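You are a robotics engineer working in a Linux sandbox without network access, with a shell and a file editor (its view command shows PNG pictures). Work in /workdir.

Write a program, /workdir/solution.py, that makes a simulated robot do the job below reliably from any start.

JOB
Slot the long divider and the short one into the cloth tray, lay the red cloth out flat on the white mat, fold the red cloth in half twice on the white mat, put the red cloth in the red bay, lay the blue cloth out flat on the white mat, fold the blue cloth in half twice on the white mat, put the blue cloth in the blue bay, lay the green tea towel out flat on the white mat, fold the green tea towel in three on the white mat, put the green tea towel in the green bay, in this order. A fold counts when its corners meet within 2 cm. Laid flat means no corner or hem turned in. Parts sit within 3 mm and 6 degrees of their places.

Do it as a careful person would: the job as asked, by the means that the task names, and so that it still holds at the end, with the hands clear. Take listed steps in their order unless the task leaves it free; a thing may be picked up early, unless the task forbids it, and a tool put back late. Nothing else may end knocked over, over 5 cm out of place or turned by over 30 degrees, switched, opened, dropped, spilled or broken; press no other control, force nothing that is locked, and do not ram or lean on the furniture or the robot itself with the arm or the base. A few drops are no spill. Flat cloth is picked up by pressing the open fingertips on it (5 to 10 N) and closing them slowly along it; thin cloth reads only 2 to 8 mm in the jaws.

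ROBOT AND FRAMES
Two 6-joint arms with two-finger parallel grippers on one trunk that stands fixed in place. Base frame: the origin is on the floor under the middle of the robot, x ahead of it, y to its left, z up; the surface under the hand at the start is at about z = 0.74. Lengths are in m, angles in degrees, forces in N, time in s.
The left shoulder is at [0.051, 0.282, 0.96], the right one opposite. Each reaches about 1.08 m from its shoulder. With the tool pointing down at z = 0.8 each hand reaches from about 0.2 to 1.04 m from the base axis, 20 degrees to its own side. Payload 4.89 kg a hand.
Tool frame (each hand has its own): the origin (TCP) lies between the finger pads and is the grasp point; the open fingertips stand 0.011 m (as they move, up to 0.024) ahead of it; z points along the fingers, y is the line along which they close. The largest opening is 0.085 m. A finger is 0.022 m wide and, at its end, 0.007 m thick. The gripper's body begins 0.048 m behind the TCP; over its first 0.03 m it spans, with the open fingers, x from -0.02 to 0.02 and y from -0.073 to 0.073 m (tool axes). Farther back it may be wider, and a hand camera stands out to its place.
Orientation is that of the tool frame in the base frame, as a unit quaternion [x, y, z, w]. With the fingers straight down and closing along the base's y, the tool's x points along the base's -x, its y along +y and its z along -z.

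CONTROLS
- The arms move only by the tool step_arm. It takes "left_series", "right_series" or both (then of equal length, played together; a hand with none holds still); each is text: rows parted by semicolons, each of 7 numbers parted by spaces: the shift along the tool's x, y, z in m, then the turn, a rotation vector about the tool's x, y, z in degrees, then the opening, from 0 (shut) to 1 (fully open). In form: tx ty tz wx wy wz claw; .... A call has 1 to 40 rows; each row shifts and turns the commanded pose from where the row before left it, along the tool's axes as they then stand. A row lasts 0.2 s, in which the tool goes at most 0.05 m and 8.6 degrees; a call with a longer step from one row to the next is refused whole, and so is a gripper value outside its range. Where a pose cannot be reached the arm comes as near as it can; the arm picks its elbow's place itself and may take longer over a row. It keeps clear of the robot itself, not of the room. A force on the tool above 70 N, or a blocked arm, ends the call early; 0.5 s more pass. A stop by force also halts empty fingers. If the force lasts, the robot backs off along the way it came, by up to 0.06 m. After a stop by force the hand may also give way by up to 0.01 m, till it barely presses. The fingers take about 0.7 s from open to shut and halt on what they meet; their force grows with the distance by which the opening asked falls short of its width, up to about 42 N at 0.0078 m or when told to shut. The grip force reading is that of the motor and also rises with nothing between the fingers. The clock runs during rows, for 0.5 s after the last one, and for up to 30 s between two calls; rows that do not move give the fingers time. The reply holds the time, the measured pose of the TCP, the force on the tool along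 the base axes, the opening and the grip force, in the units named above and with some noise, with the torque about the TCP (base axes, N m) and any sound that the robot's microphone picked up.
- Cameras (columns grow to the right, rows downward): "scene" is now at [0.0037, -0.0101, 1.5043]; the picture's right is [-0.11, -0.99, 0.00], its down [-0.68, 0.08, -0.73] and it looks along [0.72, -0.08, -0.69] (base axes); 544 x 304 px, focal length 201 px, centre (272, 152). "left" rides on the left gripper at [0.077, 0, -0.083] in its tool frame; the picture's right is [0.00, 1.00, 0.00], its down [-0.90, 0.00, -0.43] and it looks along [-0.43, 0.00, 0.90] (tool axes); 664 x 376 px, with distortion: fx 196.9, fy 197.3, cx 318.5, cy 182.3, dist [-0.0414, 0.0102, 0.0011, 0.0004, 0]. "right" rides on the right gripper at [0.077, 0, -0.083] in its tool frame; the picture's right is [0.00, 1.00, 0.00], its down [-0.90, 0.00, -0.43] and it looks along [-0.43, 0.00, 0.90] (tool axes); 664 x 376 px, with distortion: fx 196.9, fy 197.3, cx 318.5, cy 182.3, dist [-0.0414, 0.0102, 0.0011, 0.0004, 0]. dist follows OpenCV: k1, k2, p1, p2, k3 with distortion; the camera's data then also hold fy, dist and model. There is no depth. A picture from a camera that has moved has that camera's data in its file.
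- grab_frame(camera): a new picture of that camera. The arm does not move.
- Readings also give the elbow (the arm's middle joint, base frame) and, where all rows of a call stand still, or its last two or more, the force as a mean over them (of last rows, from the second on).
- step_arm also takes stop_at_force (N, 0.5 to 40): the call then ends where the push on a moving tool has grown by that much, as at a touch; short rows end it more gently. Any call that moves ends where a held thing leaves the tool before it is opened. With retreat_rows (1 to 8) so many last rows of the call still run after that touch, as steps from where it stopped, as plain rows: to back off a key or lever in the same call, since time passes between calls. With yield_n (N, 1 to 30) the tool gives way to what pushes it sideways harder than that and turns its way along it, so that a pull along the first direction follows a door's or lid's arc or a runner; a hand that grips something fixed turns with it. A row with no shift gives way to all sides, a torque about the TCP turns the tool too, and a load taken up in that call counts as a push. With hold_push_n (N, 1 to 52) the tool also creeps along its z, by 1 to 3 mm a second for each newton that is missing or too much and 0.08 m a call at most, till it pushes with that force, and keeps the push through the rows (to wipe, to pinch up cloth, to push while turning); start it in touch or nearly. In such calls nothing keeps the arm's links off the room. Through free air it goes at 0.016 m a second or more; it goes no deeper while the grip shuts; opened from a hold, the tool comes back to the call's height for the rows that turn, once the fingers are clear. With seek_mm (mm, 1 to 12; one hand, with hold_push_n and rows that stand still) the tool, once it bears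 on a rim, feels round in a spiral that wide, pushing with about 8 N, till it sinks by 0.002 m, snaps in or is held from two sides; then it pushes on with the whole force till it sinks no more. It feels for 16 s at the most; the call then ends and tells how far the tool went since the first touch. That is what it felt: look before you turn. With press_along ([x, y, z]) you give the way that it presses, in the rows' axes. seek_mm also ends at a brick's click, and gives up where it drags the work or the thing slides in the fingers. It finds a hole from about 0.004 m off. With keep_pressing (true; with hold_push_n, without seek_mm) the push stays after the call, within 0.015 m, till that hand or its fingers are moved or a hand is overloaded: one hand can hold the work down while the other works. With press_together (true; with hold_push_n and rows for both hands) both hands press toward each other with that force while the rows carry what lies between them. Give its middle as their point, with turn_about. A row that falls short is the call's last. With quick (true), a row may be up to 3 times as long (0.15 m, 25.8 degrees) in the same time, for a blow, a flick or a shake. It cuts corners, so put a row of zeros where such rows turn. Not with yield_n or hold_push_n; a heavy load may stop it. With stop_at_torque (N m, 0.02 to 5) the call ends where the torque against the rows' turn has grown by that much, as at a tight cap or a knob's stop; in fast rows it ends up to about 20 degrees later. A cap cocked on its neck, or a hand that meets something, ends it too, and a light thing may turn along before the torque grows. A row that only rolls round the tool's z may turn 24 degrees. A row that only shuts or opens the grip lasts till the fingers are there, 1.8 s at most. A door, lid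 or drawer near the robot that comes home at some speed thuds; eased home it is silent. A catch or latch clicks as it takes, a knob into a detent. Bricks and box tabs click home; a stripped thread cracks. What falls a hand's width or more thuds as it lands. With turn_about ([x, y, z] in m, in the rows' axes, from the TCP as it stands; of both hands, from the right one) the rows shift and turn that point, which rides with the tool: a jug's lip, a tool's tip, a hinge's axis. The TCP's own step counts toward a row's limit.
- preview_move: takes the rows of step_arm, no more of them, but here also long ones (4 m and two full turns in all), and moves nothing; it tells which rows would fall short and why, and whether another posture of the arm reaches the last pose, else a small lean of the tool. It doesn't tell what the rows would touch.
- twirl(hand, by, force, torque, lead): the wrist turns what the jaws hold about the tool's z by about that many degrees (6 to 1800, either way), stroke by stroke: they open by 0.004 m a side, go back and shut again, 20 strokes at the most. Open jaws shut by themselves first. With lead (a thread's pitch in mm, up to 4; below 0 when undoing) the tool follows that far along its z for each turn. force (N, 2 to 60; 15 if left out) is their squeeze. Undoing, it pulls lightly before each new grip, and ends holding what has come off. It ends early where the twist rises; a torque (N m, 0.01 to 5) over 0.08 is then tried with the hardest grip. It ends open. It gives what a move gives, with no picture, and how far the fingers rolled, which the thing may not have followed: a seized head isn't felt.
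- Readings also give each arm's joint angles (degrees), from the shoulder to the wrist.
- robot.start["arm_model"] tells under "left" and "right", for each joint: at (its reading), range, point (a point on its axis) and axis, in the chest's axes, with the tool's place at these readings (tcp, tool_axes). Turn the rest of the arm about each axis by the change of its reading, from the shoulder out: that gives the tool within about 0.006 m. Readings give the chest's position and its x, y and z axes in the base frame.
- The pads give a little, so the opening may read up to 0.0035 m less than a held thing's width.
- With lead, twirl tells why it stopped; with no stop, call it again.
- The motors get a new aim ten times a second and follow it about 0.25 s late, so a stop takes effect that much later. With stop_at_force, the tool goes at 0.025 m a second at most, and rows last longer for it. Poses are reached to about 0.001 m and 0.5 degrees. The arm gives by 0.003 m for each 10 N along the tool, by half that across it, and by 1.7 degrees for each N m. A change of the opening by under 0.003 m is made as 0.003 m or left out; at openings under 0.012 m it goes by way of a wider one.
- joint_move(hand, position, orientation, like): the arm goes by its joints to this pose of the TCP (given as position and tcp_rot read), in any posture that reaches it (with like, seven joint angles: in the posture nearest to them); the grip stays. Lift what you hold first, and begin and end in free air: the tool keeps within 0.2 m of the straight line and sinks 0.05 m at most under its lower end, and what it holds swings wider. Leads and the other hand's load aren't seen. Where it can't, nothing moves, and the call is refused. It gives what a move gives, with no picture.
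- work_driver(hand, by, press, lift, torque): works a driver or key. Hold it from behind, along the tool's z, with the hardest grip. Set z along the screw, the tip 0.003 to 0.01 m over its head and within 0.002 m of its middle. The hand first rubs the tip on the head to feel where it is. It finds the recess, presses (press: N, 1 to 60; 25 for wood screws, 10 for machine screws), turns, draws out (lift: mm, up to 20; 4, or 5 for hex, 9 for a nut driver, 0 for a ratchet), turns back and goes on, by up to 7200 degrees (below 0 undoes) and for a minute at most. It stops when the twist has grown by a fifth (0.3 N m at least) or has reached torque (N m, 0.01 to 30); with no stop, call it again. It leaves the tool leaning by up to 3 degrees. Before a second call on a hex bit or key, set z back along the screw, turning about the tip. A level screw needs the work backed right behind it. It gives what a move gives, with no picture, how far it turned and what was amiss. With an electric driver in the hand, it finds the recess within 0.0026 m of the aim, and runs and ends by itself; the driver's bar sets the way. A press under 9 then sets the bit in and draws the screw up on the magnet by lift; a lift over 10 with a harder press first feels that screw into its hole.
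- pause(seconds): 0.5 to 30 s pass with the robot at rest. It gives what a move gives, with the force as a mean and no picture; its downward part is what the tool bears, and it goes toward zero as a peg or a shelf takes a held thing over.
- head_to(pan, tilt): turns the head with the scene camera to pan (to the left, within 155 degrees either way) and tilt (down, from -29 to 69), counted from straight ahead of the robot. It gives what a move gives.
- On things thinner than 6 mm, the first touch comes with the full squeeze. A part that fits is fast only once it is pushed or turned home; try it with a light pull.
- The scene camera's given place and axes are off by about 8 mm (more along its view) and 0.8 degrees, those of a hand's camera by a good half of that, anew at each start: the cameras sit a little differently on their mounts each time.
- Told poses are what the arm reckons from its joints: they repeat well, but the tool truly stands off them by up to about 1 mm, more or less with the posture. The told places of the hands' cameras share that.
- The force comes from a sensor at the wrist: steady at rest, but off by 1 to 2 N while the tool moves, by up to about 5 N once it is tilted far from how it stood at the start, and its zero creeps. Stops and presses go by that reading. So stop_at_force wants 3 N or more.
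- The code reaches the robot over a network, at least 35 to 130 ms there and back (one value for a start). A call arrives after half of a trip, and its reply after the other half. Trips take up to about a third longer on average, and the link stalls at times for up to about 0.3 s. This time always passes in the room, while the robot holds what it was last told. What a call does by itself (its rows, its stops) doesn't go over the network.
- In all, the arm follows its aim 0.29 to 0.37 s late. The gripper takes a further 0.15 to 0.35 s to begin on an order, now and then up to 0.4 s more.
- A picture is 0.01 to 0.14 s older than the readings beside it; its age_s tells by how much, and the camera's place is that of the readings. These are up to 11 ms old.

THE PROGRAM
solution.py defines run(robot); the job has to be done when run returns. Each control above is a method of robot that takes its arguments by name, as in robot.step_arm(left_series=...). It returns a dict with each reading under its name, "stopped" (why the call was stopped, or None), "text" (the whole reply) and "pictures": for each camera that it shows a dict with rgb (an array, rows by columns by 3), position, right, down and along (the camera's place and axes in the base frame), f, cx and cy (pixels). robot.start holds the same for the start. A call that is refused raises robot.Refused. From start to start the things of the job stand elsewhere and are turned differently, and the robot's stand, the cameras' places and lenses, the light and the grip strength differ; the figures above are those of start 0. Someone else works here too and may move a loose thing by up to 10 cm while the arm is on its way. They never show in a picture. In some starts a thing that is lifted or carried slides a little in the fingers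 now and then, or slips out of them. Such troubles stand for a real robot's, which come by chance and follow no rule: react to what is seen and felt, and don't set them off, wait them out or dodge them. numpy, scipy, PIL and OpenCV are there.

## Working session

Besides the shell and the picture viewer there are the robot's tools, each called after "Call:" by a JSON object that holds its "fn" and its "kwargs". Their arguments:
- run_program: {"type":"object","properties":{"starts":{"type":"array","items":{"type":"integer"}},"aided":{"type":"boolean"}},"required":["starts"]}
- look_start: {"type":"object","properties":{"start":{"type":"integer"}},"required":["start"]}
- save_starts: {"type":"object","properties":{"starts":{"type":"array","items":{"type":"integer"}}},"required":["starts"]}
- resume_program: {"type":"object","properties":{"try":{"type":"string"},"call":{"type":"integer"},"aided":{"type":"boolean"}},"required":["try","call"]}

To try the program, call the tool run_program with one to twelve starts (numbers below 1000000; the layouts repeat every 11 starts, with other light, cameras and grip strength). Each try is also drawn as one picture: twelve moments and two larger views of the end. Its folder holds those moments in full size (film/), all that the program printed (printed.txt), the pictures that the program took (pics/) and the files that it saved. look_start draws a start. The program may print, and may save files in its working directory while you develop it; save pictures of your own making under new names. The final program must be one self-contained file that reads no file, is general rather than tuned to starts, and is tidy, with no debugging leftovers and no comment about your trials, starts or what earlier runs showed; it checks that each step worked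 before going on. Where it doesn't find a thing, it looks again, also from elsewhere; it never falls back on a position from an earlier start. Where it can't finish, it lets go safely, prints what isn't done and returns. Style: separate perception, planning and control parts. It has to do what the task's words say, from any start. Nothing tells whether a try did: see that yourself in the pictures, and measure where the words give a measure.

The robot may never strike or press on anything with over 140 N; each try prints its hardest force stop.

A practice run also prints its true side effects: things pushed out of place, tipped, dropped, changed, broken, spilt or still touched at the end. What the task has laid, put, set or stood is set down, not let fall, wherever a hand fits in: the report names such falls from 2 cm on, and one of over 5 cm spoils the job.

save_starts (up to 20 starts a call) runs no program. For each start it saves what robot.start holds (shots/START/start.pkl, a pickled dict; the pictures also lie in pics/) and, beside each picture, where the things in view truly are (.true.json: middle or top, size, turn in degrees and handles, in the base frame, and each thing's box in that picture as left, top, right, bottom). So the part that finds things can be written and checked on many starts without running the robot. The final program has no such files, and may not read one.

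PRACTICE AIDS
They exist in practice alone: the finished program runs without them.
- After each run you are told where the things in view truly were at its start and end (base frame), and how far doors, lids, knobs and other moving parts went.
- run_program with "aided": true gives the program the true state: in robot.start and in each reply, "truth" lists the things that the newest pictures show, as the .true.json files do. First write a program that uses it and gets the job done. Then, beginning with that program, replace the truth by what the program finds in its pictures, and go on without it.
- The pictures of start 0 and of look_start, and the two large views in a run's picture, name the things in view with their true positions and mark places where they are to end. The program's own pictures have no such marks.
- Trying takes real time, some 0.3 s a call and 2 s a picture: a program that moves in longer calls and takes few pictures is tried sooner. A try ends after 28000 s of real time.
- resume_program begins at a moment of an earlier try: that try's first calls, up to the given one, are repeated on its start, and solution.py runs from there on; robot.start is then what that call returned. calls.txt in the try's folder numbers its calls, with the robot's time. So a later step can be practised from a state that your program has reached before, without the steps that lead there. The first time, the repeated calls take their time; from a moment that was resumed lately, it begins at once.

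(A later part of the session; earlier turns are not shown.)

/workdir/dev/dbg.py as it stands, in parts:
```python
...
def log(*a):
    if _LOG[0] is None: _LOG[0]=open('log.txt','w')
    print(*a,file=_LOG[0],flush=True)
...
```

```bash
cd /workdir; cat dev/dbg.py dev/draw.py dev/devlib.py dev/x8.py dev/fake.py dev/load.py dev/seq.py dev/sum.sh; cat /tmp/fk_patch.py
```

```text
# ---- development only ----
import time, pickle, traceback
np.set_printoptions(precision=3,suppress=True,linewidth=200)
_LOG=[None]; _N=[0]; _T0=time.time(); _H=[None]
def log(*a):
    if _LOG[0] is None: _LOG[0]=open('log.txt','w')
    print(*a,file=_LOG[0],flush=True)
_call0=Hands.call
def _call(self,control,**k):
    _H[0]=self
    t=time.time(); c=self.state['clock']; r=_call0(self,control,**k); _N[0]+=1
    s=self.state
    extra=[l for l in r['text'].split('\n') if not l.startswith(('clock','left_','right_','chest','head','left joints','right joints','taken','hardest','stops so'))]
    log(f"[{_N[0]}] {control} {k.get('camera','')} {time.time()-t:.0f}s t={s['clock']}",
        *[f"{h[0]}:{np.array(s[h+'_position'])} o={s[h+'_opening']} F={s[h+'_force']}" for h in SIDES if h+'_series' in k],' | '.join(extra)[:230])
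    if control=='grab_frame':
        d=dict(r['pictures'][k['camera']]); rgb=d.pop('rgb')
        cv2.imwrite(f"g{_N[0]:04d}_{k['camera']}.png",rgb[...,::-1])
        m=self.mount.get(k['camera'])
        pickle.dump(dict(cam=d,truth=r.get('truth'),mount=None if m is None else (m.p,m.R),state={a:b for a,b in s.items() if a.startswith(SIDES)}),open(f"g{_N[0]:04d}_{k['camera']}.pkl",'wb'))
    return r
Hands.call=_call
def truth(name):
    for t in _H[0].state.get('truth') or []:
        if t['name'].startswith(name) and 'bay' not in t['name'].replace(name,'') and 'gun' not in t['name']: return t
def show(name,tag=''):
    t=truth(name)
    if t is None: return
    c=np.array(t['own_corners']); log('    *',tag,name,'open',t['lies_open'],c.tolist(),'sides',np.linalg.norm(c-np.roll(c,-1,0),axis=1),'top',t['top_z'])
    return c
def draw(pic,o,t=None,holds=(),text='',half=0.22,z=0.742):
    g=Grid(o.centre,half,0.001); im=pic.sample(pic.rgb,g.points(z)); im=(255*(np.clip(im,0,255)/255)**0.75).astype(np.uint8)[...,::-1].copy()
    P=lambda q:tuple(int(v) for v in g.to_pixels(q))
    cv2.polylines(im,[g.to_pixels(o.points).astype(np.int32)],True,(0,255,255),1)
    for c in o.corners():
        cv2.line(im,P(c.at),P(c.at-0.012*c.inward),(255,0,255),1); cv2.putText(im,f'{c.likeness*100:.0f}',P(c.at-0.02*c.inward+[0.005,-0.01]),0,0.5,(120,0,120),1)
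    if t:
        for q in t['own_corners']: cv2.circle(im,P(q),3,(0,255,0),-1)
        text=f"{text} op {t['lies_open']} A{o.area*1e4:.0f}"
    for k,h in enumerate(holds):
        col=(255,200,0) if k==0 else (200,200,200)
        for q in h.places: cv2.circle(im,P(q),9 if k==0 else 4,col,2 if k==0 else 1)
        if len(h.places)==2: cv2.line(im,P(h.places[0]),P(h.places[1]),col,1)
        if k==0: text+=f' {h.kind} {h.promise:.2f}'
    cv2.putText(im,text,(3,im.shape[0]-6),0,0.6,(0,0,0),3); cv2.putText(im,text,(3,im.shape[0]-6),0,0.6,(255,255,255),1)
    return im

STARTS={0: [0.6675, 0.2465, 1.0654], 1: [0.6712, 0.2277, 0.9949], 2: [0.6816, 0.1825, 0.9824], 3: [0.6405, 0.3532, 1.0058], 4: [0.7074, 0.3465, 0.9877], 5: [0.6525, 0.363, 0.9832], 6: [0.6418, 0.0818, 1.0111], 7: [0.5961, 0.2202, 1.0212], 8: [0.5319, 0.2737, 0.9953], 9: [0.5954, 0.0459, 0.9921], 10: [0.6101, 0.248, 1.0794]}
def which(robot): return min(STARTS,key=lambda k:length(np.array(STARTS[k])-robot.start['left_position']))
CL={'red':Cloth('red cloth','red',0.245,0.245),'blue':Cloth('blue cloth','blue',0.245,0.245),'green':Cloth('green tea towel','green',0.36,0.25)}
CUR=[None]
def aided_setup(robot):
    H=Hands(robot); _H[0]=H; st=robot.start
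    reach=Reach({h:ArmModel(st['arm_model'][h],np.array(st['chest position'])) for h in SIDES})
    mat=np.array(truth('white mat')['top']); reach.wall_y=mat[1]-0.555
    bench=Bench(mat[:2],0.0,np.array([0.29,0.38]),0.742,0.572)
    W=ClothHandler(H,Mover(H,reach),bench); W.note=lambda tag:show(CUR[0].colour,tag)
    return W
def snap(W,o,move=None,text=''):
    cv2.imwrite(f'd{_N[0]:04d}.png',draw(W.pictures[1],o,truth(CUR[0].colour),[move.hold] if move else [],text))
import os
RNG=np.random.default_rng(int.from_bytes(os.urandom(4),'little'))
def real_setup(robot):
    H=Hands(robot); _H[0]=H; st=robot.start
    reach=Reach({h:ArmModel(st['arm_model'][h],np.array(st['chest position'])) for h in SIDES}); M=Mover(H,reach)
    b=survey(H,M); log('  survey',b,truth('white mat'),{s:(m.p*1000,Rotation.from_matrix(m.R).as_rotvec(degrees=True)) for s,m in H.mount.items()})
    W=ClothHandler(H,M,b); W.note=lambda tag:show(CUR[0].colour,tag)
    return W
def release(self,move):
    H=self.hands; v=RNG.choice(['plain','high','back','press']) if move.hold.kind in('hem','part') else 'plain'
    log('   release',v); d=at_height(turn(UP,move.fall[-1][2])[:2,:2]@move.hold.outward,0); S=list(move.spots); P={s:H.pose(s) for s in S}
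    if v=='plain': return self.let_go(S)
    if v=='high': H.move(dict({s:P[s].raised(0.018) for s in S},speed=0.1),dict(rows=1),{s+'_claw':0.9 for s in S},dict(rows=1),{s:P[s].backed(0.06) for s in S})
    if v=='back': H.move(dict({s:P[s].raised(-0.004) for s in S}),dict({s:P[s].raised(-0.004).shifted(-0.008*d) for s in S},**{s+'_claw':0.25 for s in S},rows=2),dict({s:P[s].raised(-0.004).shifted(-0.012*d) for s in S},**{s+'_claw':0.9 for s in S},rows=2),dict(rows=2),{s:P[s].backed(0.06) for s in S})
    if v=='press': H.move(dict({s:P[s].raised(-0.0095) for s in S},rows=2),dict(rows=2),dict({s:P[s].raised(-0.0115) for s in S},**{s+'_claw':0.55 for s in S},rows=4),dict(rows=2),{s:P[s].backed(0.06) for s in S})
ClothHandler.release=release
_hh=hem_holds
def hem_holds(o,C):
    hs=_hh(o,C); c=np.array(truth(C.colour)['own_corners'])[:,:2]
    for h in hs:
        for p in h.places[:2 if h.kind=='hem' else 1]:
            if not 0.014<np.linalg.norm(c-p,axis=1).min()<0.04: h.promise*=0.35
    return hs
def survey_pictures(W):
    H,M,r,b=W.hands,W.mover,W.reach,W.bench; t=b.mat+[0.03,-0.37]
    for off,z,yaw in (((0,0.04),1.0,0),((0,0.1),0.86,-90),((0,-0.02),0.86,-90),((-0.1,0),0.86,0),((0,0.16),0.84,0),((0,0.04),0.86,150)):
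        try: M.go({'right':r.lean('right',Pose(at_height(t+off,z),tool_down(yaw)))}); H.look('right')
        except Exception as e: log('skip',e)
    M.rest('right')
    for off,z,yaw in (((0.12,0.15),1.0,0),((0.12,0.35),1.0,0),((0.16,0.25),0.9,0)):
        try: M.go({'left':r.lean('left',Pose(at_height(b.mat+off,z),tool_down(yaw)))}); H.look('left')
        except Exception as e: log('skip',e)
def do(W,C,hold,o,tag,press=6):
    m=W.planner.plan(hold,o.centre,C)
    if m is None: log('   noplan',tag); return False
    snap(W,o,m,tag); log('   plan',hold.kind,tag,'cost',round(m.cost,2),'spin',round(m.fall[0][2]),'draw',round(wrap(bearing(m.hold.outward)+m.fall[0][2])),list(m.spots))
    W.lift_and_lay(m,C,press); return True
def fold_chain(W,C,o,work):
    q=o.quad(); mids=(q+np.roll(q,-1,0))/2; k=int(np.argmax(mids[:,1])); a,b=mids[k],mids[(k+2)%4]; u=unit(b-a); out=left_of(u)*np.sign(left_of(u)[0])
    do(W,C,Hold('crease',(a+0.02*u,b-0.02*u),out,C.long/2,claw=RNG.choice([0.4,0.5])),o,'f1')
    o=W.view(C,work); W.note('fold1'); c=np.array(truth(C.colour)['own_corners'])[:,:2]
    if not 0.42<truth(C.colour)['lies_open']<0.58: return
    q=o.quad(); mids=(q+np.roll(q,-1,0))/2; k=int(np.argmax(np.linalg.norm(mids-c.mean(0),axis=1)*(np.linalg.norm(q-np.roll(q,-1,0),axis=1)>0.18)))
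    a,b=mids[k],mids[(k+2)%4]; u=unit(b-a); claw=RNG.choice([0.5,0.75,1.0]); ins=RNG.choice([0.015,0.035]); out=left_of(u)*np.sign(left_of(u)[1])
    do(W,C,Hold('crease',(a+ins*u,),out,C.long/2,layers=2,claw=claw),o,f'f2/{claw}/{ins}',8)
    o=W.view(C,work); W.note('fold2'); c=np.array(truth(C.colour)['own_corners'])[:,:2]
    if truth(C.colour)['lies_open']>0.33: return
    q=o.quad(); mids=(q+np.roll(q,-1,0))/2; k=int(np.argmax((mids-c.mean(0))@left_of(u)*np.sign((o.centre-c.mean(0))@left_of(u))))
    a,b=mids[k],mids[(k+2)%4]; v=unit(b-a); claw=RNG.choice([0.5,0.65]); sh=RNG.choice([0,0.03])*unit((o.centre-c.mean(0))-v*((o.centre-c.mean(0))@v))
    do(W,C,Hold('edge',(a+sh+v*(claw*0.0425-0.006),),-v,0.10,layers=4,claw=claw),o,f'st/{claw}/{length(sh):.2f}',8)
    o=W.view(C,work); W.note('stowed'); snap(W,o,None,'end')
def run(robot):
    k=which(robot); log('layout',k); C=CUR[0]=CL['red']
    try:
        W=real_setup(robot); H=W.hands
        survey_pictures(W)
        work=W.bench.mat+[0,np.clip(-0.02-W.bench.mat[1],-0.06,0.06)]; at=W.bench.mat+[-0.02,0.26]; tried=[]
        while time.time()-_T0<1900 and _N[0]<(150 if os.getcwd()=='/tmp/fk' else 9999):
          try:
            o=W.view(C,at); W.note('view'); at=work
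            if o is None: log('   none'); at=np.array(truth('red')['centre'][:2]); continue
            if truth('red')['lies_open']>0.93: fold_chain(W,C,o,work); continue
            m=W.choose(o,C,tried); tried.append(m.hold.kind); snap(W,o,m,str(k))
            log('   plan',m.hold.kind,round(m.hold.promise,2),'cost',round(m.cost,2),'spin',round(m.fall[0][2]),'draw',round(wrap(bearing(m.hold.outward)+m.fall[0][2])),list(m.spots))
            W.lift_and_lay(m,C)
          except Setback: log(traceback.format_exc()); W.let_go(SIDES)
    except Exception: log(traceback.format_exc())
    log('real',time.time()-_T0)
# kinematic stand-in for catching errors: python3 dev/fake.py START picture-folder
import sys,os,pickle,glob,numpy as np,cv2
from scipy.spatial.transform import Rotation as Ro
class Fake:
    class Refused(Exception): pass
    def __init__(s,i,folder):
        s.start=pickle.load(open(f'/workdir/shots/{i}/start.pkl','rb')); s.st={k:v for k,v in s.start.items() if k!='pictures'}
        s.g={c:sorted(glob.glob(f'{folder}/g*_{c}.pkl')) for c in ('left','right','scene')}; s.n={c:0 for c in s.g}
        s.st['truth']=s.start['truth']=pickle.load(open(s.g['left'][0],'rb'))['truth']; s.st['stopped']=None; s.st['text']=''
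    def step_arm(s,**k):
        for h in ('left','right'):
            if h+'_series' not in k: continue
            p=np.array(s.st[h+'_position']); R=Ro.from_quat(s.st[h+'_tcp_rot'])
            rows=k[h+'_series'].split(';'); assert len(rows)<=40
            for r in rows:
                v=np.array(r.split(),float); assert np.linalg.norm(v[:3])<=0.05 and np.linalg.norm(v[3:6])<=8.6,v
                p=p+R.apply(v[:3]); R=R*Ro.from_rotvec(v[3:6],degrees=True)
            s.st.update({h+'_position':p.round(4).tolist(),h+'_tcp_rot':R.as_quat().tolist(),h+'_opening':max(0.002,round(v[6]*0.085,4)),h+'_force':[0,0,round(max(0,0.7665-p[2])*3300,1)]})
        s.st['clock']=round(s.st['clock']+0.2*len(rows)+0.5,1)
        return dict(s.st)
    def pause(s,**k): return dict(s.st)
    head_to=pause
    def grab_frame(s,camera):
        f=s.g[camera][s.n[camera]%len(s.g[camera])]; s.n[camera]+=1
        d=pickle.load(open(f,'rb')); d['cam']['rgb']=cv2.imread(f[:-3]+'png')[...,::-1].copy(); s.st['truth']=d['truth']
        return dict(pictures={camera:d['cam']},truth=d['truth'],text='')
r=Fake(int(sys.argv[1]),os.path.abspath(sys.argv[2])); os.makedirs('/tmp/fk',exist_ok=True); os.chdir('/tmp/fk')
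g={'__name__':'sol'}; import types; m=types.ModuleType('sol'); sys.modules['sol']=m
exec(compile(open('/workdir/solution.py').read(),'/workdir/solution.py','exec'),m.__dict__); m.run(r)
import sys, os, pickle, json, glob
PARTS=sorted(glob.glob('/workdir/dev/p[0-9]*.py'))
for f in PARTS: exec(compile(open(f).read(),f,'exec'))
np.set_printoptions(precision=3,suppress=True,linewidth=200)
def start(i): return pickle.load(open(f'/workdir/shots/{i}/start.pkl','rb'))
def shot(path,mount=True):
    path=path.rsplit('.',1)[0]
    d=pickle.load(open(path+'.pkl','rb')); d['cam']['rgb']=cv2.imread(path+'.png')[...,::-1].copy()
    p=Picture(d['cam'],Pose(*d['mount']) if mount and d.get('mount') is not None else None); p.truth={t['name']:t for t in d['truth'] or []}; p.state=d['state']; p.name=path
    return p
def tile(ims,cols):
    H=max(i.shape[0] for i in ims);W=max(i.shape[1] for i in ims)
    ims=[cv2.copyMakeBorder(i,0,H-i.shape[0]+2,0,W-i.shape[1]+2,0) for i in ims]
    while len(ims)%cols: ims.append(ims[0]*0)
    return np.vstack([np.hstack(ims[r:r+cols]) for r in range(0,len(ims),cols)])
def truths(i):
    T={}
    for f in glob.glob(f'/workdir/shots/{i}/pics/*.true.json'):
        d=json.load(open(f)); d=d if isinstance(d,list) else d.get('things',d)
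        for t in d: T[t['name']]=t
    return T
def reach_of(i):
    st=start(i); r=Reach({h:ArmModel(st['arm_model'][h],np.array(st['chest position'])) for h in SIDES}); r.wall_y=truths(i)['white mat']['top'][1]-0.555; return r
# seq.py RUN SIZE COLS start:first:last ...   (drawn rounds)
import sys
exec(open('/workdir/dev/load.py').read())
run,size,cols=sys.argv[1],int(sys.argv[2]),int(sys.argv[3]); ims=[]
for a in sys.argv[4:]:
    s,i,j=map(int,a.split(':'))
    row=[cv2.resize(cv2.imread(f),(size,size),interpolation=cv2.INTER_AREA) for f in sorted(glob.glob(f'/workdir/runs/{run}_start{s}/d*.png'))[i:j]]
    ims+=row+[row[0]*0]*(-len(row)%cols)
cv2.imwrite('/workdir/v/a.png',tile(ims,cols))
#!/bin/bash
for d in $(ls -d runs/$1_start* | sort -V); do echo -n "$(basename $d | cut -d t -f3): "; grep -v '^\[' $d/log.txt | awk '/ plan /{printf "%s(%s,d%s)",$2,$3,$9} /release/{printf "%s ",substr($2,1,2)} /\* (view|fold1|fold2|stowed)/{printf " %s ",$5} /^real/{printf "| %ds",$2} /^[A-Za-z.]*(Error|Setback)/{printf "%s ",$0}'; echo; done
survey=lambda H,M:(setattr(M.reach,'wall_y',-0.635),mat_views(H,M,Bench(np.array([0.74,-0.08]),0,np.array([.29,.38]),.742,.572)),H.mount.update({s:small_pose(np.zeros(6)) for s in SIDES}),Bench(np.array([0.74,-0.08]),0,np.array([.29,.38]),.742,.572))[-1]
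```

View /workdir/start0/pics/000_scene.png

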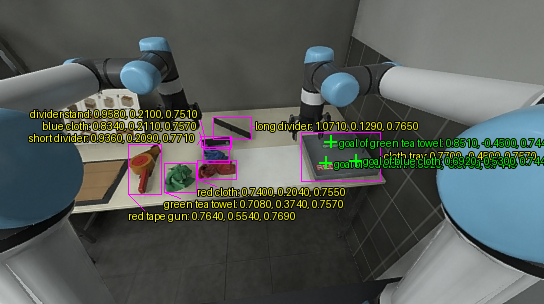

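```bash
cd /workdir; ls runs; ls runs/012_start0 | head -50; cat shots/0/pics/*scene.true.json | head -c 4000
```

```text
002_start5
003_start2
003_start4
003_start6
004_start0
004_start3
004_start4
004_start8
005_start4
006_start4
007_start0
007_start1
007_start2
007_start3
007_start5
007_start6
007_start8
007_start9
008_start0
009_start0
010_start3
011_start0
011_start1
011_start10
011_start2
011_start3
011_start4
011_start5
011_start6
011_start7
011_start8
011_start9
012_start0
012_start1
012_start10
012_start2
012_start3
012_start4
012_start5
012_start6
012_start7
012_start8
012_start9
calls.txt
d0043.png
d0053.png
d0063.png
d0072.png
d0081.png
d0090.png
d0100.png
d0111.png
d0121.png
d0131.png
d0142.png
d0152.png
d0163.png
d0173.png
d0184.png
d0193.png
d0200.png
d0209.png
d0219.png
d0228.png
d0237.png
film
film.png
g0001_left.pkl
g0001_left.png
g0002_right.pkl
g0002_right.png
g0005_right.pkl
g0005_right.png
g0007_right.pkl
g0007_right.png
g0009_right.pkl
g0009_right.png
g0011_right.pkl
g0011_right.png
g0014_left.pkl
g0014_left.png
g0016_left.pkl
g0016_left.png
g0018_left.pkl
g0018_left.png
g0020_left.pkl
g0020_left.png
g0023_right.pkl
g0023_right.png
g0025_right.pkl
g0025_right.png
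g0027_right.pkl
g0027_right.png
{"time_s": 0.0, "things": [{"name": "long divider", "centre": [1.071, 0.129, 0.765], "size": [0.314, 0.013, 0.05], "yaw": 50.0, "tilt": 0, "foot_top_z": [0.74, 0.79], "box": [213, 117, 251, 139]}, {"name": "short divider", "centre": [0.936, 0.209, 0.771], "size": [0.158, 0.003, 0.05], "yaw": -85.0, "tilt": 0, "foot_top_z": [0.746, 0.796], "box": [201, 136, 231, 147]}, {"name": "red cloth", "centre": [0.74, 0.204, 0.755], "corners": [[0.759, 0.272, 0.76], [0.693, 0.279, 0.742], [0.7, 0.096, 0.743], [0.773, 0.114, 0.76]], "top_z": 0.785, "own_corners": [[0.727, 0.285, 0.741], [0.707, 0.188, 0.753], [0.7, 0.096, 0.743], [0.718, 0.15, 0.743]], "lies_open": 0.27, "box": [197, 160, 236, 179]}, {"name": "white mat", "top": [0.74, -0.08, 0.742], "size": [0.38, 0.29], "yaw": -90.0}, {"name": "red bay", "top": [0.692, -0.37, 0.744], "size": [0.156, 0.159], "yaw": -90.0}, {"name": "blue cloth", "centre": [0.834, 0.211, 0.757], "corners": [[0.882, 0.284, 0.743], [0.793, 0.235, 0.741], [0.799, 0.135, 0.75], [0.906, 0.221, 0.748]], "top_z": 0.79, "own_corners": [[0.847, 0.188, 0.741], [0.799, 0.135, 0.75], [0.886, 0.243, 0.766], [0.883, 0.247, 0.741]], "lies_open": 0.18, "box": [203, 147, 229, 163]}, {"name": "blue bay", "top": [0.692, -0.53, 0.744], "size": [0.156, 0.159], "yaw": -90.0}, {"name": "green tea towel", "centre": [0.708, 0.374, 0.757], "corners": [[0.766, 0.448, 0.751], [0.619, 0.407, 0.748], [0.687, 0.29, 0.745], [0.802, 0.39, 0.744]], "top_z": 0.798, "own_corners": [[0.766, 0.448, 0.751], [0.744, 0.371, 0.741], [0.687, 0.29, 0.745], [0.659, 0.414, 0.741]], "lies_open": 0.21, "box": [164, 163, 196, 192]}, {"name": "green bay", "top": [0.851, -0.45, 0.744], "size": [0.316, 0.151], "yaw": -90.0}, {"name": "divider stand", "centre": [0.958, 0.21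, 0.751], "size": [0.15, 0.07, 0.022], "yaw": -85.0, "tilt": 0, "foot_top_z": [0.74, 0.762], "box": [204, 136, 230, 149]}, {"name": "cloth tray", "centre": [0.77, -0.45, 0.757], "size": [0.322, 0.32, 0.035], "yaw": -90.0, "tilt": 0, "foot_top_z": [0.74, 0.775], "box": [301, 132, 380, 181]}, {"name": "red tape gun", "centre": [0.764, 0.554, 0.769], "size": [0.307, 0.125, 0.058], "yaw": 10.0, "tilt": 0, "foot_top_z": [0.74, 0.798], "handles": [[0.675, 0.521, 0.769]], "box": [128, 144, 161, 194]}]}
```

```bash
cd /workdir; dev/sum.sh 012 | cut -c1-900; python3 dev/seq.py 012 300 6 0:0:12 4:0:12
```

```text
0:  0.27 one(0.5,d-90)pl  0.45 ends(0.39,d0)pl  0.49 part(0.96,d-180)pr  0.5 part(0.77,d-180)pl  0.47 part(0.5,d90)ba  0.47 ends(0.41,d0)pl  0.48 ends(0.24,d-180)pl  0.5 ends(0.24,d0)pl  0.47 ends(0.15,d0)pl  0.45 ends(0.14,d0)pl  0.42 ends(0.11,d0)pl  0.43 ends(0.11,d-180)pl  0.43 ends(0.18,d-180)pl  0.45 ends(0.18,d-180)pl  0.46 part(0.29,d0)pl  0.66 hem(0.65,d0) 0.71 part(0.67,d90)pr  0.86 ends(0.41,d0)pl  0.49 part(0.52,d-180)pr  0.49 hem(1.55,d-180)hi  0.48 ends(0.31,d-180)pl | 1905s
1:  0.24 one(0.47,d-91)pl  0.42 part(0.17,d179)pl  0.42 ends(0.21,d-1)pl  0.36 one(0.08,d89)pl  0.3 one(0.1,d89)pl  0.26 one(0.06,d89)pl  0.3 part(0.3,d179)pr  0.27 part(0.57,d179)pr  0.34 one(0.16,d-91) 0.23 one(0.09,d-91)pl  0.35 one(0.06,d-91)pl  0.31 ends(0.11,d-1)pl  0.49 ends(0.1,d-1)pl  0.53 hem(0.19,d179)pr  0.34 part(0.19,d89)pl  0.62 part(0.56,d179)pl  0.44 one(0.1,d89)pl  0.36 ends(0.36,d-1)pl | 1984s
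2:  0.29 one(0.34,d-89)pl  0.38 ends(0.39,d1)pl  0.63 hem(1.95,d-179)pl  0.85 hem(2.16,d-179)pr  0.4 ends(0.3,d91)pl  0.51 hem(1.13,d1)pr  0.91 hem(0.94,d-179)pr  0.94 crease(f1,d1)pl  0.53 crease(f2/0.5/0.015,d91)pl  0.28 edge(st/0.5/0.00,d91)pl  0.27  0.27 part(0.22,d1)hi  0.3 part(0.4,d-179)hi  0.25 one(0.49,d-89)pl  0.5 hem(0.41,d1)pl  0.5 part(0.22,d61)ba  0.53 hem(2.32,d-179)ba  0.91 hem(2.06,d-179)pl  0.88 hem(1.59,d1)hi  0.95 crease(f1,d1)pl  0.5 crease(f2/0.75/0.035,d91)pl  0.26 edge(st/0.5/0.00,d91)pl  0.27  0.27 part(0.2,d1)ba  0.28 one(0.18,d91)pl | 1962s
3:  0.29 one(0.39,d-90)pl  0.38 part(0.51,d-180)ba  0.68 hem(3.39,d0)pl  0.68 hem(1.78,d-180) 0.7 hem(1.4,d-180) 0.71 hem(0.94,d-180) 0.71 part(1.01,d-180) 0.72 hem(1.58,d-180) 0.71 part(0.68,d-180) 0.72 ends(0.44,d0)pl  0.38 part(0.33,d150)ba  0.76 part(0.44,d0)pr  0.84 part(0.55,d90)pr  0.8 hem(2.62,d0)pl  0.93 hem(2.55,d-180)pl  0.89 hem(1.32,d-180)hi  0.9 part(1.02,d-180)pl  0.8 part(0.59,d-150)pl  0.83 part(0.48,d0)ba  0.81 hem(0.69,d-90)pl  0.88 part(0.52,d-180)hi  0.89 hem(2.57,d0)hi  0.5 hem(1.16,d0)pr  0.92 part(0.65,d0)pr  0.93 part(0.79,d-180)pl  0.91 hem(2.41,d0)ba | 1956s
4:  0.29 one(0.41,d-90)pl  0.38 part(0.53,d0)ba  0.82 hem(3.04,d-180)pr  0.9 hem(2.31,d90)hi  0.9 hem(1.76,d-180)hi  0.95 crease(f1,d0)pl  0.51 crease(f2/0.5/0.015,d90)pl  0.26 edge(st/0.65/0.00,d90)pl  0.26  0.26 part(0.64,d-150)pl  0.26 part(0.61,d-180)hi  0.26 part(0.3,d-180)pr  0.26 one(0.2,d-90)pl  0.25 part(0.36,d0)pl  0.25 part(0.36,d-180)pl  0.25 part(0.51,d0)ba  0.24 part(0.27,d-180)ba  0.26 one(0.2,d-90)pl  0.27 part(0.44,d0)pr  0.25 part(0.37,d0)ba | 1953s
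5:  0.2 one(0.46,d90)pl  0.46 part(0.92,d180)pl  0.69 hem(2.68,d0)pl  0.9 hem(2.61,d180)pr  0.94 crease(f1,d0)pl  0.49 crease(f2/1.0/0.035,d90)pl  0.24 edge(st/0.5/0.03,d90)pl  0.24  0.24 one(0.21,d-90)pl  0.49 hem(2.01,d180)hi  0.55 hem(1.9,d180)hi  0.48 part(0.63,d0)hi  0.69 part(0.67,d180)pr  0.83 hem(1.88,d-90)pr  0.91 hem(1.84,d180)pr  0.95 crease(f1,d0)pl  0.49 crease(f2/1.0/0.035,d90)pl  0.26 edge(st/0.5/0.00,d90)pl  0.26  0.26 part(0.32,d-90)pl  0.49 hem(1.26,d180)ba  0.94 crease(f1,d0)pl  0.52 crease(f2/1.0/0.035,d90)pl  0.26 edge(st/0.65/0.03,d90)pl  0.25  0.25 one(0.21,d-90)pl  0.42 ends(0.42,d0)pl | 1929s
6:  0.33 one(0.51,d-90)pl  0.45 part(0.17,d0)pl  0.68 part(0.58,d180)hi  0.64 part(0.43,d180)pl  0.63 part(0.24,d-90)pr  0.82 part(0.39,d180)hi  0.8 part(0.32,d180)hi  0.46 part(0.22,d-150)pr  0.41 one(0.09,d-90)pl  0.43 part(0.12,d180)ba  0.76 part(0.15,d180)hi  0.43 ends(0.17,d0)pl  0.51 one(0.1,d-90)pl  0.46 hem(0.43,d0)pr  0.62 part(0.8,d180)hi  0.66 part(0.44,d0)ba  0.69 part(0.53,d90)hi  0.66 hem(1.5,d0)ba  0.75 hem(1.66,d0)hi  0.69 hem(1.15,d0)hi | 1973s
7:  0.26 one(0.46,d-90)pl  0.33 ends(0.4,d180)pl  0.4 ends(0.33,d0)pl  0.38 part(0.73,d180)pr  0.53 hem(1.76,d180)ba  0.61 part(0.69,d180)pr  0.6 part(0.52,d180)hi  0.57 part(0.6,d0)ba  0.9 hem(3.59,d180)pl  0.9 hem(1.83,d0)ba  0.45 hem(1.13,d0) 0.46 part(0.99,d0)ba  0.62 part(0.69,d0)pl  0.56 ends(0.43,d0)pl  0.46 part(0.17,d180)pl  0.48 part(0.39,d180)pl  0.48 part(0.57,d180)ba  0.49 ends(0.43,d180)pl  0.51 part(0.58,d0)pr  0.9 hem(2.85,d180)hi  0.94 crease(f1,d0)pl  0.37  0.37 part(0.81,d180)pl | 1919s
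8:  0.32 one(0.51,d-90)pl  0.51 part(0.95,d180)hi  0.62 part(0.74,d90)hi  0.8 hem(3.21,d-90)ba  0.95 crease(f1,d0)pl  0.51 crease(f2/0.5/0.015,d90)pl  0.28 edge(st/0.65/0.00,d90)pl  0.26  0.26 one(0.22,d90)pl  0.26 part(0.21,d180)pl  0.22 part(0.38,d180)pl  0.24 part(0.47,d180)pr  0.24 one(0.19,d90)pl  0.42 ends(0.42,d180)pl  0.47 part(0.44,d0)hi  0.45 ends(0.31,d0)pl  0.36 ends(0.22,d0)pl  0.33 part(0.32,d180)hi  0.56 hem(0.84,d0)ba  0.72 hem(1.14,d0)hi  0.77 part(0.6,d180)ba  0.77 hem(1.18,d0)pl  0.49 ends(0.42,d0)pl  0.46 ends(0.32,d0)pl  0.44 part(0.56,d180)hi | 1929s
9:  0.32 one(0.48,d-90)pl  0.49 ends(0.4,d180)pl  0.48 ends(0.33,d180)pl  0.49 part(0.88,d0) 0.48 part(0.65,d0)pl  0.33 part(0.26,d-90) 0.37 ends(0.25,d0)pl  0.32 one(0.16,d90) 0.31 ends(0.23,d60)pl  0.46 part(0.29,d180)ba  0.31 part(0.54,d0) 0.41 one(0.17,d-90) 0.41 part(0.52,d-150)pl  0.41 one(0.12,d-90) 0.42 part(0.16,d-150) 0.24 one(0.11,d-90) 0.28 part(0.33,d0)pr  0.31 ends(0.18,d0)pl  0.38 ends(0.18,d0)pl  0.39 one(0.14,d90) 0.33 one(0.1,d90) 0.35 ends(0.18,d-150)pl  0.56 part(0.99,d-90)ba  0.4 part(0.27,d0)hi  0.34 hem(0.63,d0)pr | 2024s
10:  0.25 one(0.42,d-90)pl  0.46 ends(0.43,d-180)pl  0.45 ends(0.31,d-180)pl  0.45 ends(0.23,d-180)pl  0.45 ends(0.17,d-180)pl  0.46 ends(0.18,d-180)pl  0.44 ends(0.17,d-180)pl  0.45 ends(0.18,d0)pl  0.49 part(0.5,d-180)pl  0.68 hem(2.08,d0)hi  0.94 crease(f1,d0)pl  0.5 crease(f2/1.0/0.035,d90)pl  0.27 edge(st/0.5/0.03,d90)pl  0.27  0.27 one(0.16,d90)pl  0.27 part(0.2,d-180)ba  0.24 part(0.53,d-180)ba  0.23 one(0.12,d-90)pl  0.32 ends(0.32,d0)pl  0.3 part(0.53,d-180)hi  0.31 part(0.57,d-180)hi  0.3 part(0.42,d0)hi  0.4 ends(0.39,d0)pl | 1976s
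```

View /workdir/v/a.png

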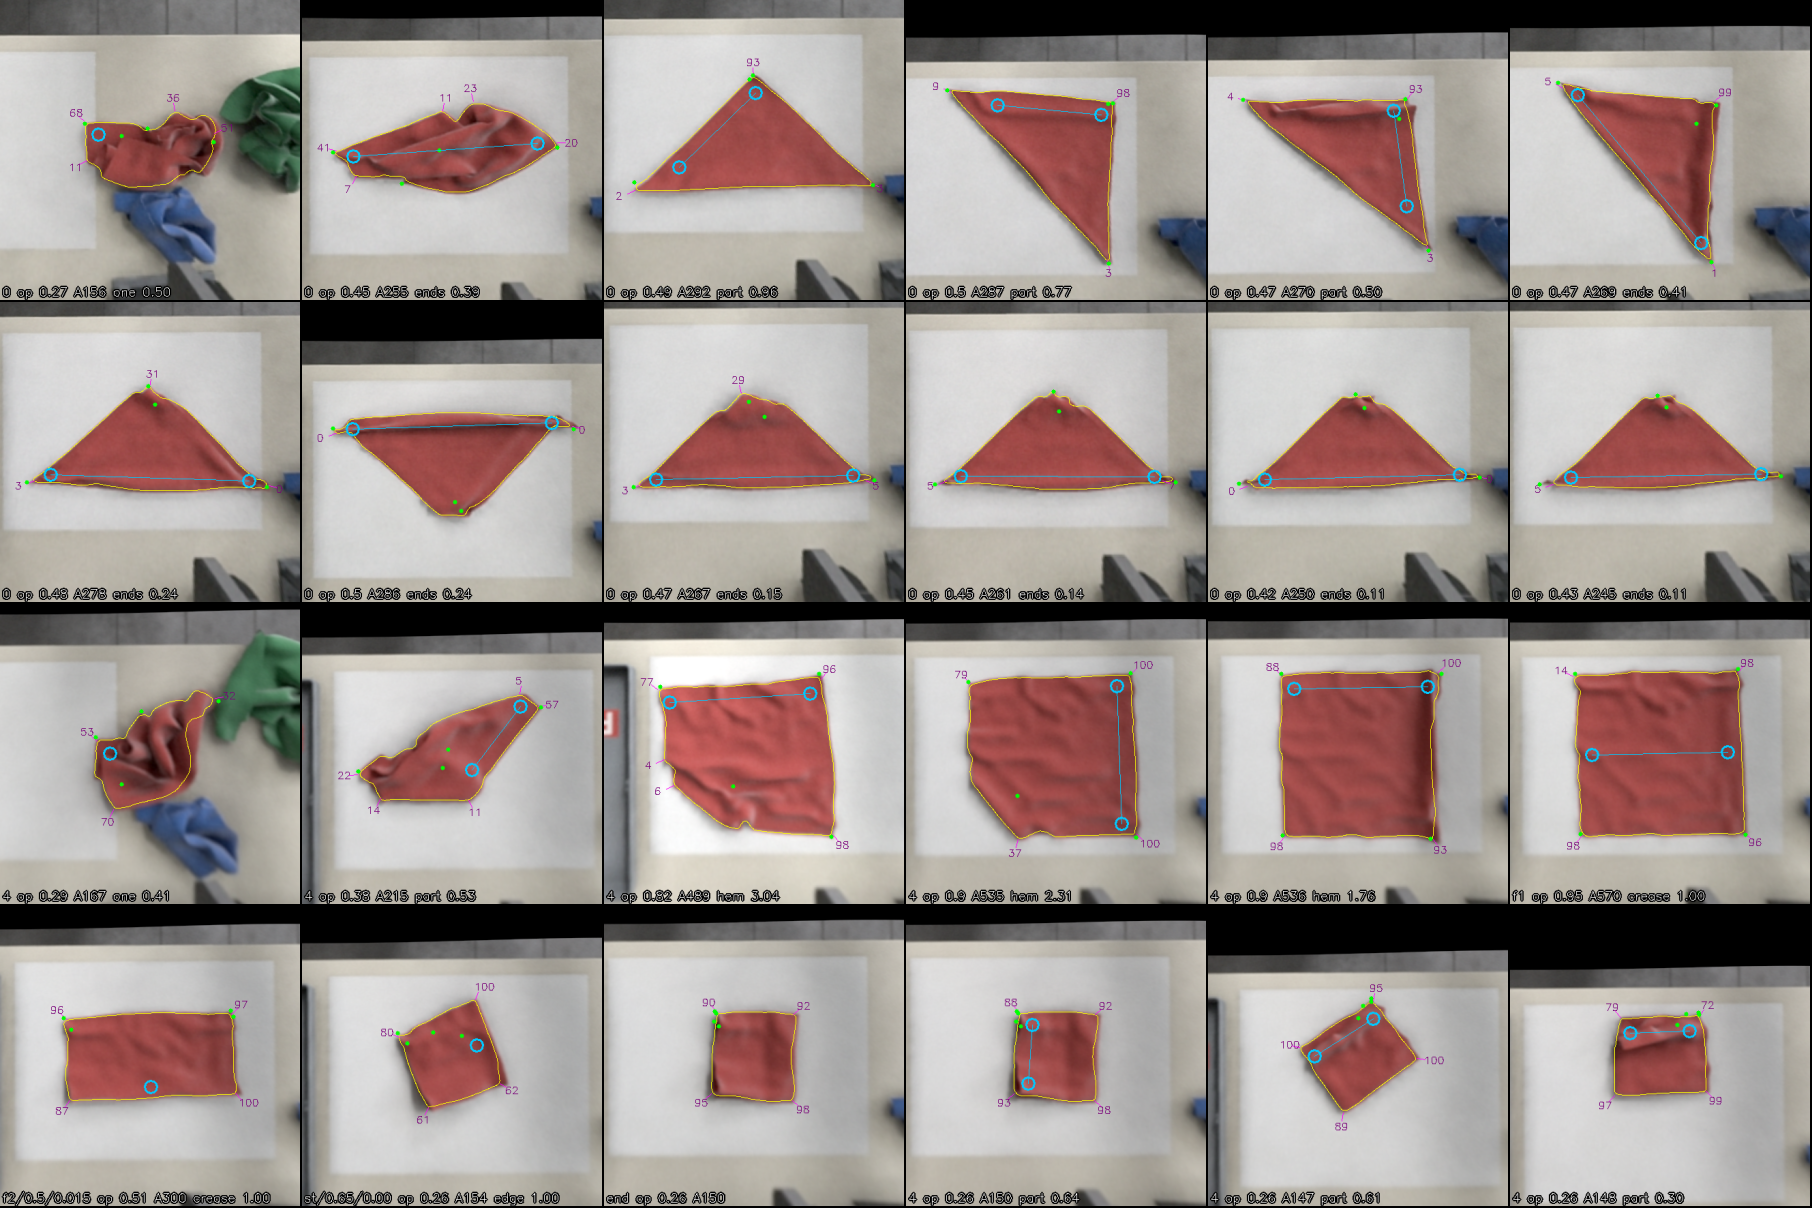

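```bash
cd /workdir; cat > /tmp/big.py <<'E'
import re,sys,glob,numpy as np
for f in sorted(glob.glob(f'/workdir/runs/{sys.argv[1]}_start*/log.txt')):
    last=''
    for l in open(f):
        if ' plan ' in l: last=l.strip()
        for m in re.finditer(r'([lr]):\[([^\]]*)\] o=(\S+) F=\[([^\]]*)\]',l):
            F=np.array(m[4].split(','),float); p=np.array(m[2].split(),float)
            if np.linalg.norm(F)>(12 if p[2]<0.78 else 6): print(f.split('/')[3],l[:5],m[1],p,m[3],F,last[:40])
E
python3 /tmp/big.py 012 | head -70
```

```text
012_start1 [151] l [ 0.764 -0.048  0.771] 0.0344 [-1.9  1.  14.1] plan ends 0.11 cost 0.08 spin 11 draw -1
012_start1 [152] l [ 0.765 -0.048  0.773] 0.0061 [-1.9  0.6 11.9] plan ends 0.11 cost 0.08 spin 11 draw -1
012_start10 [199] l [0.687 0.023 0.769] 0.0348 [ 3.3 12.2  6.9] plan part 0.53 cost 0.36 spin 13 draw -1
012_start10 [199] r [ 0.667 -0.06   0.77 ] 0.034 [ -2.2 -10.9   6.6] plan part 0.53 cost 0.36 spin 13 draw -1
012_start10 [200] l [0.687 0.023 0.771] 0.0084 [ 3.4 12.6  8.4] plan part 0.53 cost 0.36 spin 13 draw -1
012_start10 [200] r [ 0.666 -0.061  0.771] 0.0019 [ -2.5 -11.6   6.4] plan part 0.53 cost 0.36 spin 13 draw -1
012_start10 [201] l [0.743 0.022 1.005] 0.0067 [ 1.1 31.   0.3] plan part 0.53 cost 0.36 spin 13 draw -1
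012_start10 [201] r [ 0.745 -0.058  1.007] 0.0016 [ -2.1 -30.2  -0.6] plan part 0.53 cost 0.36 spin 13 draw -1
012_start10 [202] l [0.861 0.019 0.969] 0.0067 [-13.6  28.8  -6.9] plan part 0.53 cost 0.36 spin 13 draw -1
012_start10 [202] r [ 0.844 -0.069  0.958] 0.0019 [ 13.7 -29.2   6.2] plan part 0.53 cost 0.36 spin 13 draw -1
012_start10 [203] l [0.865 0.017 1.005] 0.0772 [-6.5 28.8  7.6] plan part 0.53 cost 0.36 spin 13 draw -1
012_start10 [203] r [ 0.844 -0.071  0.993] 0.0772 [  6.2 -28.   -7.6] plan part 0.53 cost 0.36 spin 13 draw -1
012_start10 [230] l [0.744 0.022 1.007] 0.0019 [-8.2 16.7 -0.6] plan part 0.53 cost 0.41 spin -30 draw -
012_start10 [230] r [ 0.741 -0.064  1.005] 0.0041 [  8.9 -15.3   1. ] plan part 0.53 cost 0.41 spin -30 draw -
012_start2 [153] l [ 0.738 -0.076  0.769] 0.0348 [-5.7 14.3  9.8] plan part 0.4 cost 0.39 spin -24 draw -1
012_start2 [153] r [ 0.772 -0.152  0.767] 0.0343 [  7.5 -14.6   7.2] plan part 0.4 cost 0.39 spin -24 draw -1
012_start2 [154] l [ 0.738 -0.076  0.77 ] 0.0067 [-9.  17.4 12.1] plan part 0.4 cost 0.39 spin -24 draw -1
012_start2 [154] r [ 0.772 -0.152  0.768] 0.0029 [  9.6 -16.3   5.7] plan part 0.4 cost 0.39 spin -24 draw -1
012_start2 [155] l [ 0.737 -0.075  0.873] 0.0043 [-16.   29.5  10.6] plan part 0.4 cost 0.39 spin -24 draw -1
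012_start2 [155] r [ 0.768 -0.15   0.872] 0.0029 [ 16.8 -30.1 -12.1] plan part 0.4 cost 0.39 spin -24 draw -1
012_start2 [156] l [ 0.945 -0.07   0.998] 0.0043 [-13.   40.   18.6] plan part 0.4 cost 0.39 spin -24 draw -1
012_start2 [156] r [ 0.926 -0.134  0.996] 0.0029 [ 15.4 -41.5 -15.1] plan part 0.4 cost 0.39 spin -24 draw -1
012_start2 [157] l [ 0.942 -0.067  1.006] 0.0043 [ 5.3 38.4 24.9] plan part 0.4 cost 0.39 spin -24 draw -1
012_start2 [157] r [ 0.925 -0.131  1.008] 0.0029 [ -1.3 -39.5 -22.1] plan part 0.4 cost 0.39 spin -24 draw -1
012_start2 [249] r [ 0.782 -0.127  0.766] 0.0389 [-2.7 -4.  11.2] plan part 0.2 cost 0.15 spin -1 draw 1 [
012_start2 [251] l [ 0.642 -0.054  1.004] 0.0031 [ 0.6 13.6  0.7] plan part 0.2 cost 0.15 spin -1 draw 1 [
012_start2 [251] r [ 0.644 -0.142  1.003] 0.0036 [  1.6 -13.5  -0.7] plan part 0.2 cost 0.15 spin -1 draw 1 [
012_start4 [75]  l [ 0.839 -0.23   1.009] 0.0021 [-7.1 -0.5 -0.6] plan hem 2.31 cost 0.69 spin -2 draw 90 
012_start4 [75]  r [ 0.64  -0.231  1.008] 0.0024 [ 6.  -0.3  0. ] plan hem 2.31 cost 0.69 spin -2 draw 90 
012_start4 [143] l [0.743 0.025 1.008] 0.0063 [-3.8 17.1 -0.6] plan part 0.3 cost 0.34 spin -1 draw -18
012_start4 [143] r [ 0.742 -0.061  1.006] 0.0077 [  3.  -19.   -0.4] plan part 0.3 cost 0.34 spin -1 draw -18
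012_start5 [146] l [0.642 0.026 1.009] 0.0073 [-2.2  5.8  1.1] plan part 0.63 cost 0.28 spin -43 draw 0
012_start5 [146] r [ 0.639 -0.063  1.007] 0.0024 [ 2.8 -5.9 -0.6] plan part 0.63 cost 0.28 spin -43 draw 0
012_start8 [137] l [0.739 0.016 1.007] 0.0026 [ 6.2 12.  -2.8] plan part 0.38 cost 0.48 spin 27 draw 18
012_start8 [137] r [ 0.741 -0.055  1.009] 0.005 [ -5.9 -12.3   3.4] plan part 0.38 cost 0.48 spin 27 draw 18
012_start9 [85]  r [ 0.646 -0.331  1.003] 0.0015 [ 13.2   5.  -41.3] plan part 0.65 cost 0.73 spin -40 draw 0
012_start9 [103] r [ 0.632 -0.492  0.94 ] 0.0024 [ -1.    5.5 -13.1] plan ends 0.25 cost 0.4 spin 13 draw 0 [
012_start9 [104] r [ 0.643 -0.386  0.96 ] 0.0024 [ -2.7  -3.5 -23. ] plan ends 0.25 cost 0.4 spin 13 draw 0 [
012_start9 [105] r [ 0.805 -0.38   0.778] 0.0032 [-14.4  -2.    5.1] plan ends 0.25 cost 0.4 spin 13 draw 0 [
012_start9 [122] l [ 0.575 -0.447  0.949] 0.0024 [  6.5   0.3 -15.6] plan ends 0.23 cost 2.87 spin -46 draw 6
012_start9 [122] r [ 0.723 -0.533  0.942] 0.002 [-11.5  12.8 -20.4] plan ends 0.23 cost 2.87 spin -46 draw 6
012_start9 [123] l [ 0.573 -0.444  0.946] 0.0024 [  4.9  -0.4 -11.1] plan ends 0.23 cost 2.87 spin -46 draw 6
012_start9 [123] r [ 0.723 -0.532  0.938] 0.002 [ -6.3   6.3 -10.4] plan ends 0.23 cost 2.87 spin -46 draw 6
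012_start9 [124] r [ 0.849 -0.325  0.778] 0.002 [-12.9  -5.9   0.1] plan ends 0.23 cost 2.87 spin -46 draw 6
012_start9 [133] l [ 0.74  -0.196  0.991] 0.002 [ -1.9 -14.6 -35.2] plan part 0.29 cost 0.66 spin 3 draw 180
012_start9 [142] l [ 0.79  -0.223  0.97 ] 0.0024 [ -0.7  -4.4 -17.1] plan part 0.54 cost 2.84 spin 14 draw 0 
012_start9 [160] l [ 0.714 -0.189  0.984] 0.0015 [ 11.  -11.8 -39.1] plan part 0.52 cost 0.89 spin 46 draw -1
012_start9 [160] r [ 0.773 -0.294  1.   ] 0.002 [-1.1  1.8 -6.4] plan part 0.52 cost 0.89 spin 46 draw -1
012_start9 [161] r [ 0.885 -0.291  0.997] 0.002 [ -6.8   2.9 -11.3] plan part 0.52 cost 0.89 spin 46 draw -1
012_start9 [178] r [ 0.752 -0.387  0.85 ] 0.0028 [ 2.3  5.1 -4.2] plan part 0.16 cost 2.37 spin 47 draw -1
012_start9 [196] l [ 0.708 -0.274  0.997] 0.0028 [  2.8  -5.5 -18.4] plan part 0.33 cost 2.29 spin 12 draw 0 
012_start9 [197] l [ 0.646 -0.24   0.999] 0.0028 [ 10.6 -11.7 -31.2] plan part 0.33 cost 2.29 spin 12 draw 0 
012_start9 [206] r [ 0.798 -0.271  0.946] 0.0043 [-6.5 -0.2 -8.5] plan ends 0.18 cost 0.61 spin -86 draw 0
012_start9 [207] r [ 0.645 -0.376  0.961] 0.0041 [ 0.   2.9 -6.2] plan ends 0.18 cost 0.61 spin -86 draw 0
012_start9 [244] l [ 0.695 -0.172  0.935] 0.0015 [ -2.4 -14.2 -36.9] plan ends 0.18 cost 0.75 spin -55 draw -
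012_start9 [245] l [ 0.692 -0.168  0.93 ] 0.0015 [ -0.7  -4.5 -12.9] plan ends 0.18 cost 0.75 spin -55 draw -
012_start9 [246] l [ 0.648 -0.284  0.781] 0.0024 [11.2  5.8 -0.3] plan ends 0.18 cost 0.75 spin -55 draw -
012_start9 [254] r [ 0.765 -0.35   0.971] 0.002 [ -1.1   4.1 -10.6] plan part 0.99 cost 0.7 spin 60 draw -90
012_start9 [255] r [ 0.808 -0.118  1.004] 0.002 [ -5.7 -12.6 -37.6] plan part 0.99 cost 0.7 spin 60 draw -90
012_start9 [256] r [ 0.817 -0.397  0.78 ] 0.002 [-0.3  3.8  6.2] plan part 0.99 cost 0.7 spin 60 draw -90
012_start9 [264] r [ 0.849 -0.334  0.907] 0.0028 [-2.1  4.3 -6. ] plan part 0.27 cost 1.59 spin -7 draw 0 
012_start9 [265] r [ 0.645 -0.363  0.996] 0.002 [ 12.2   7.5 -31.4] plan part 0.27 cost 1.59 spin -7 draw 0 
```

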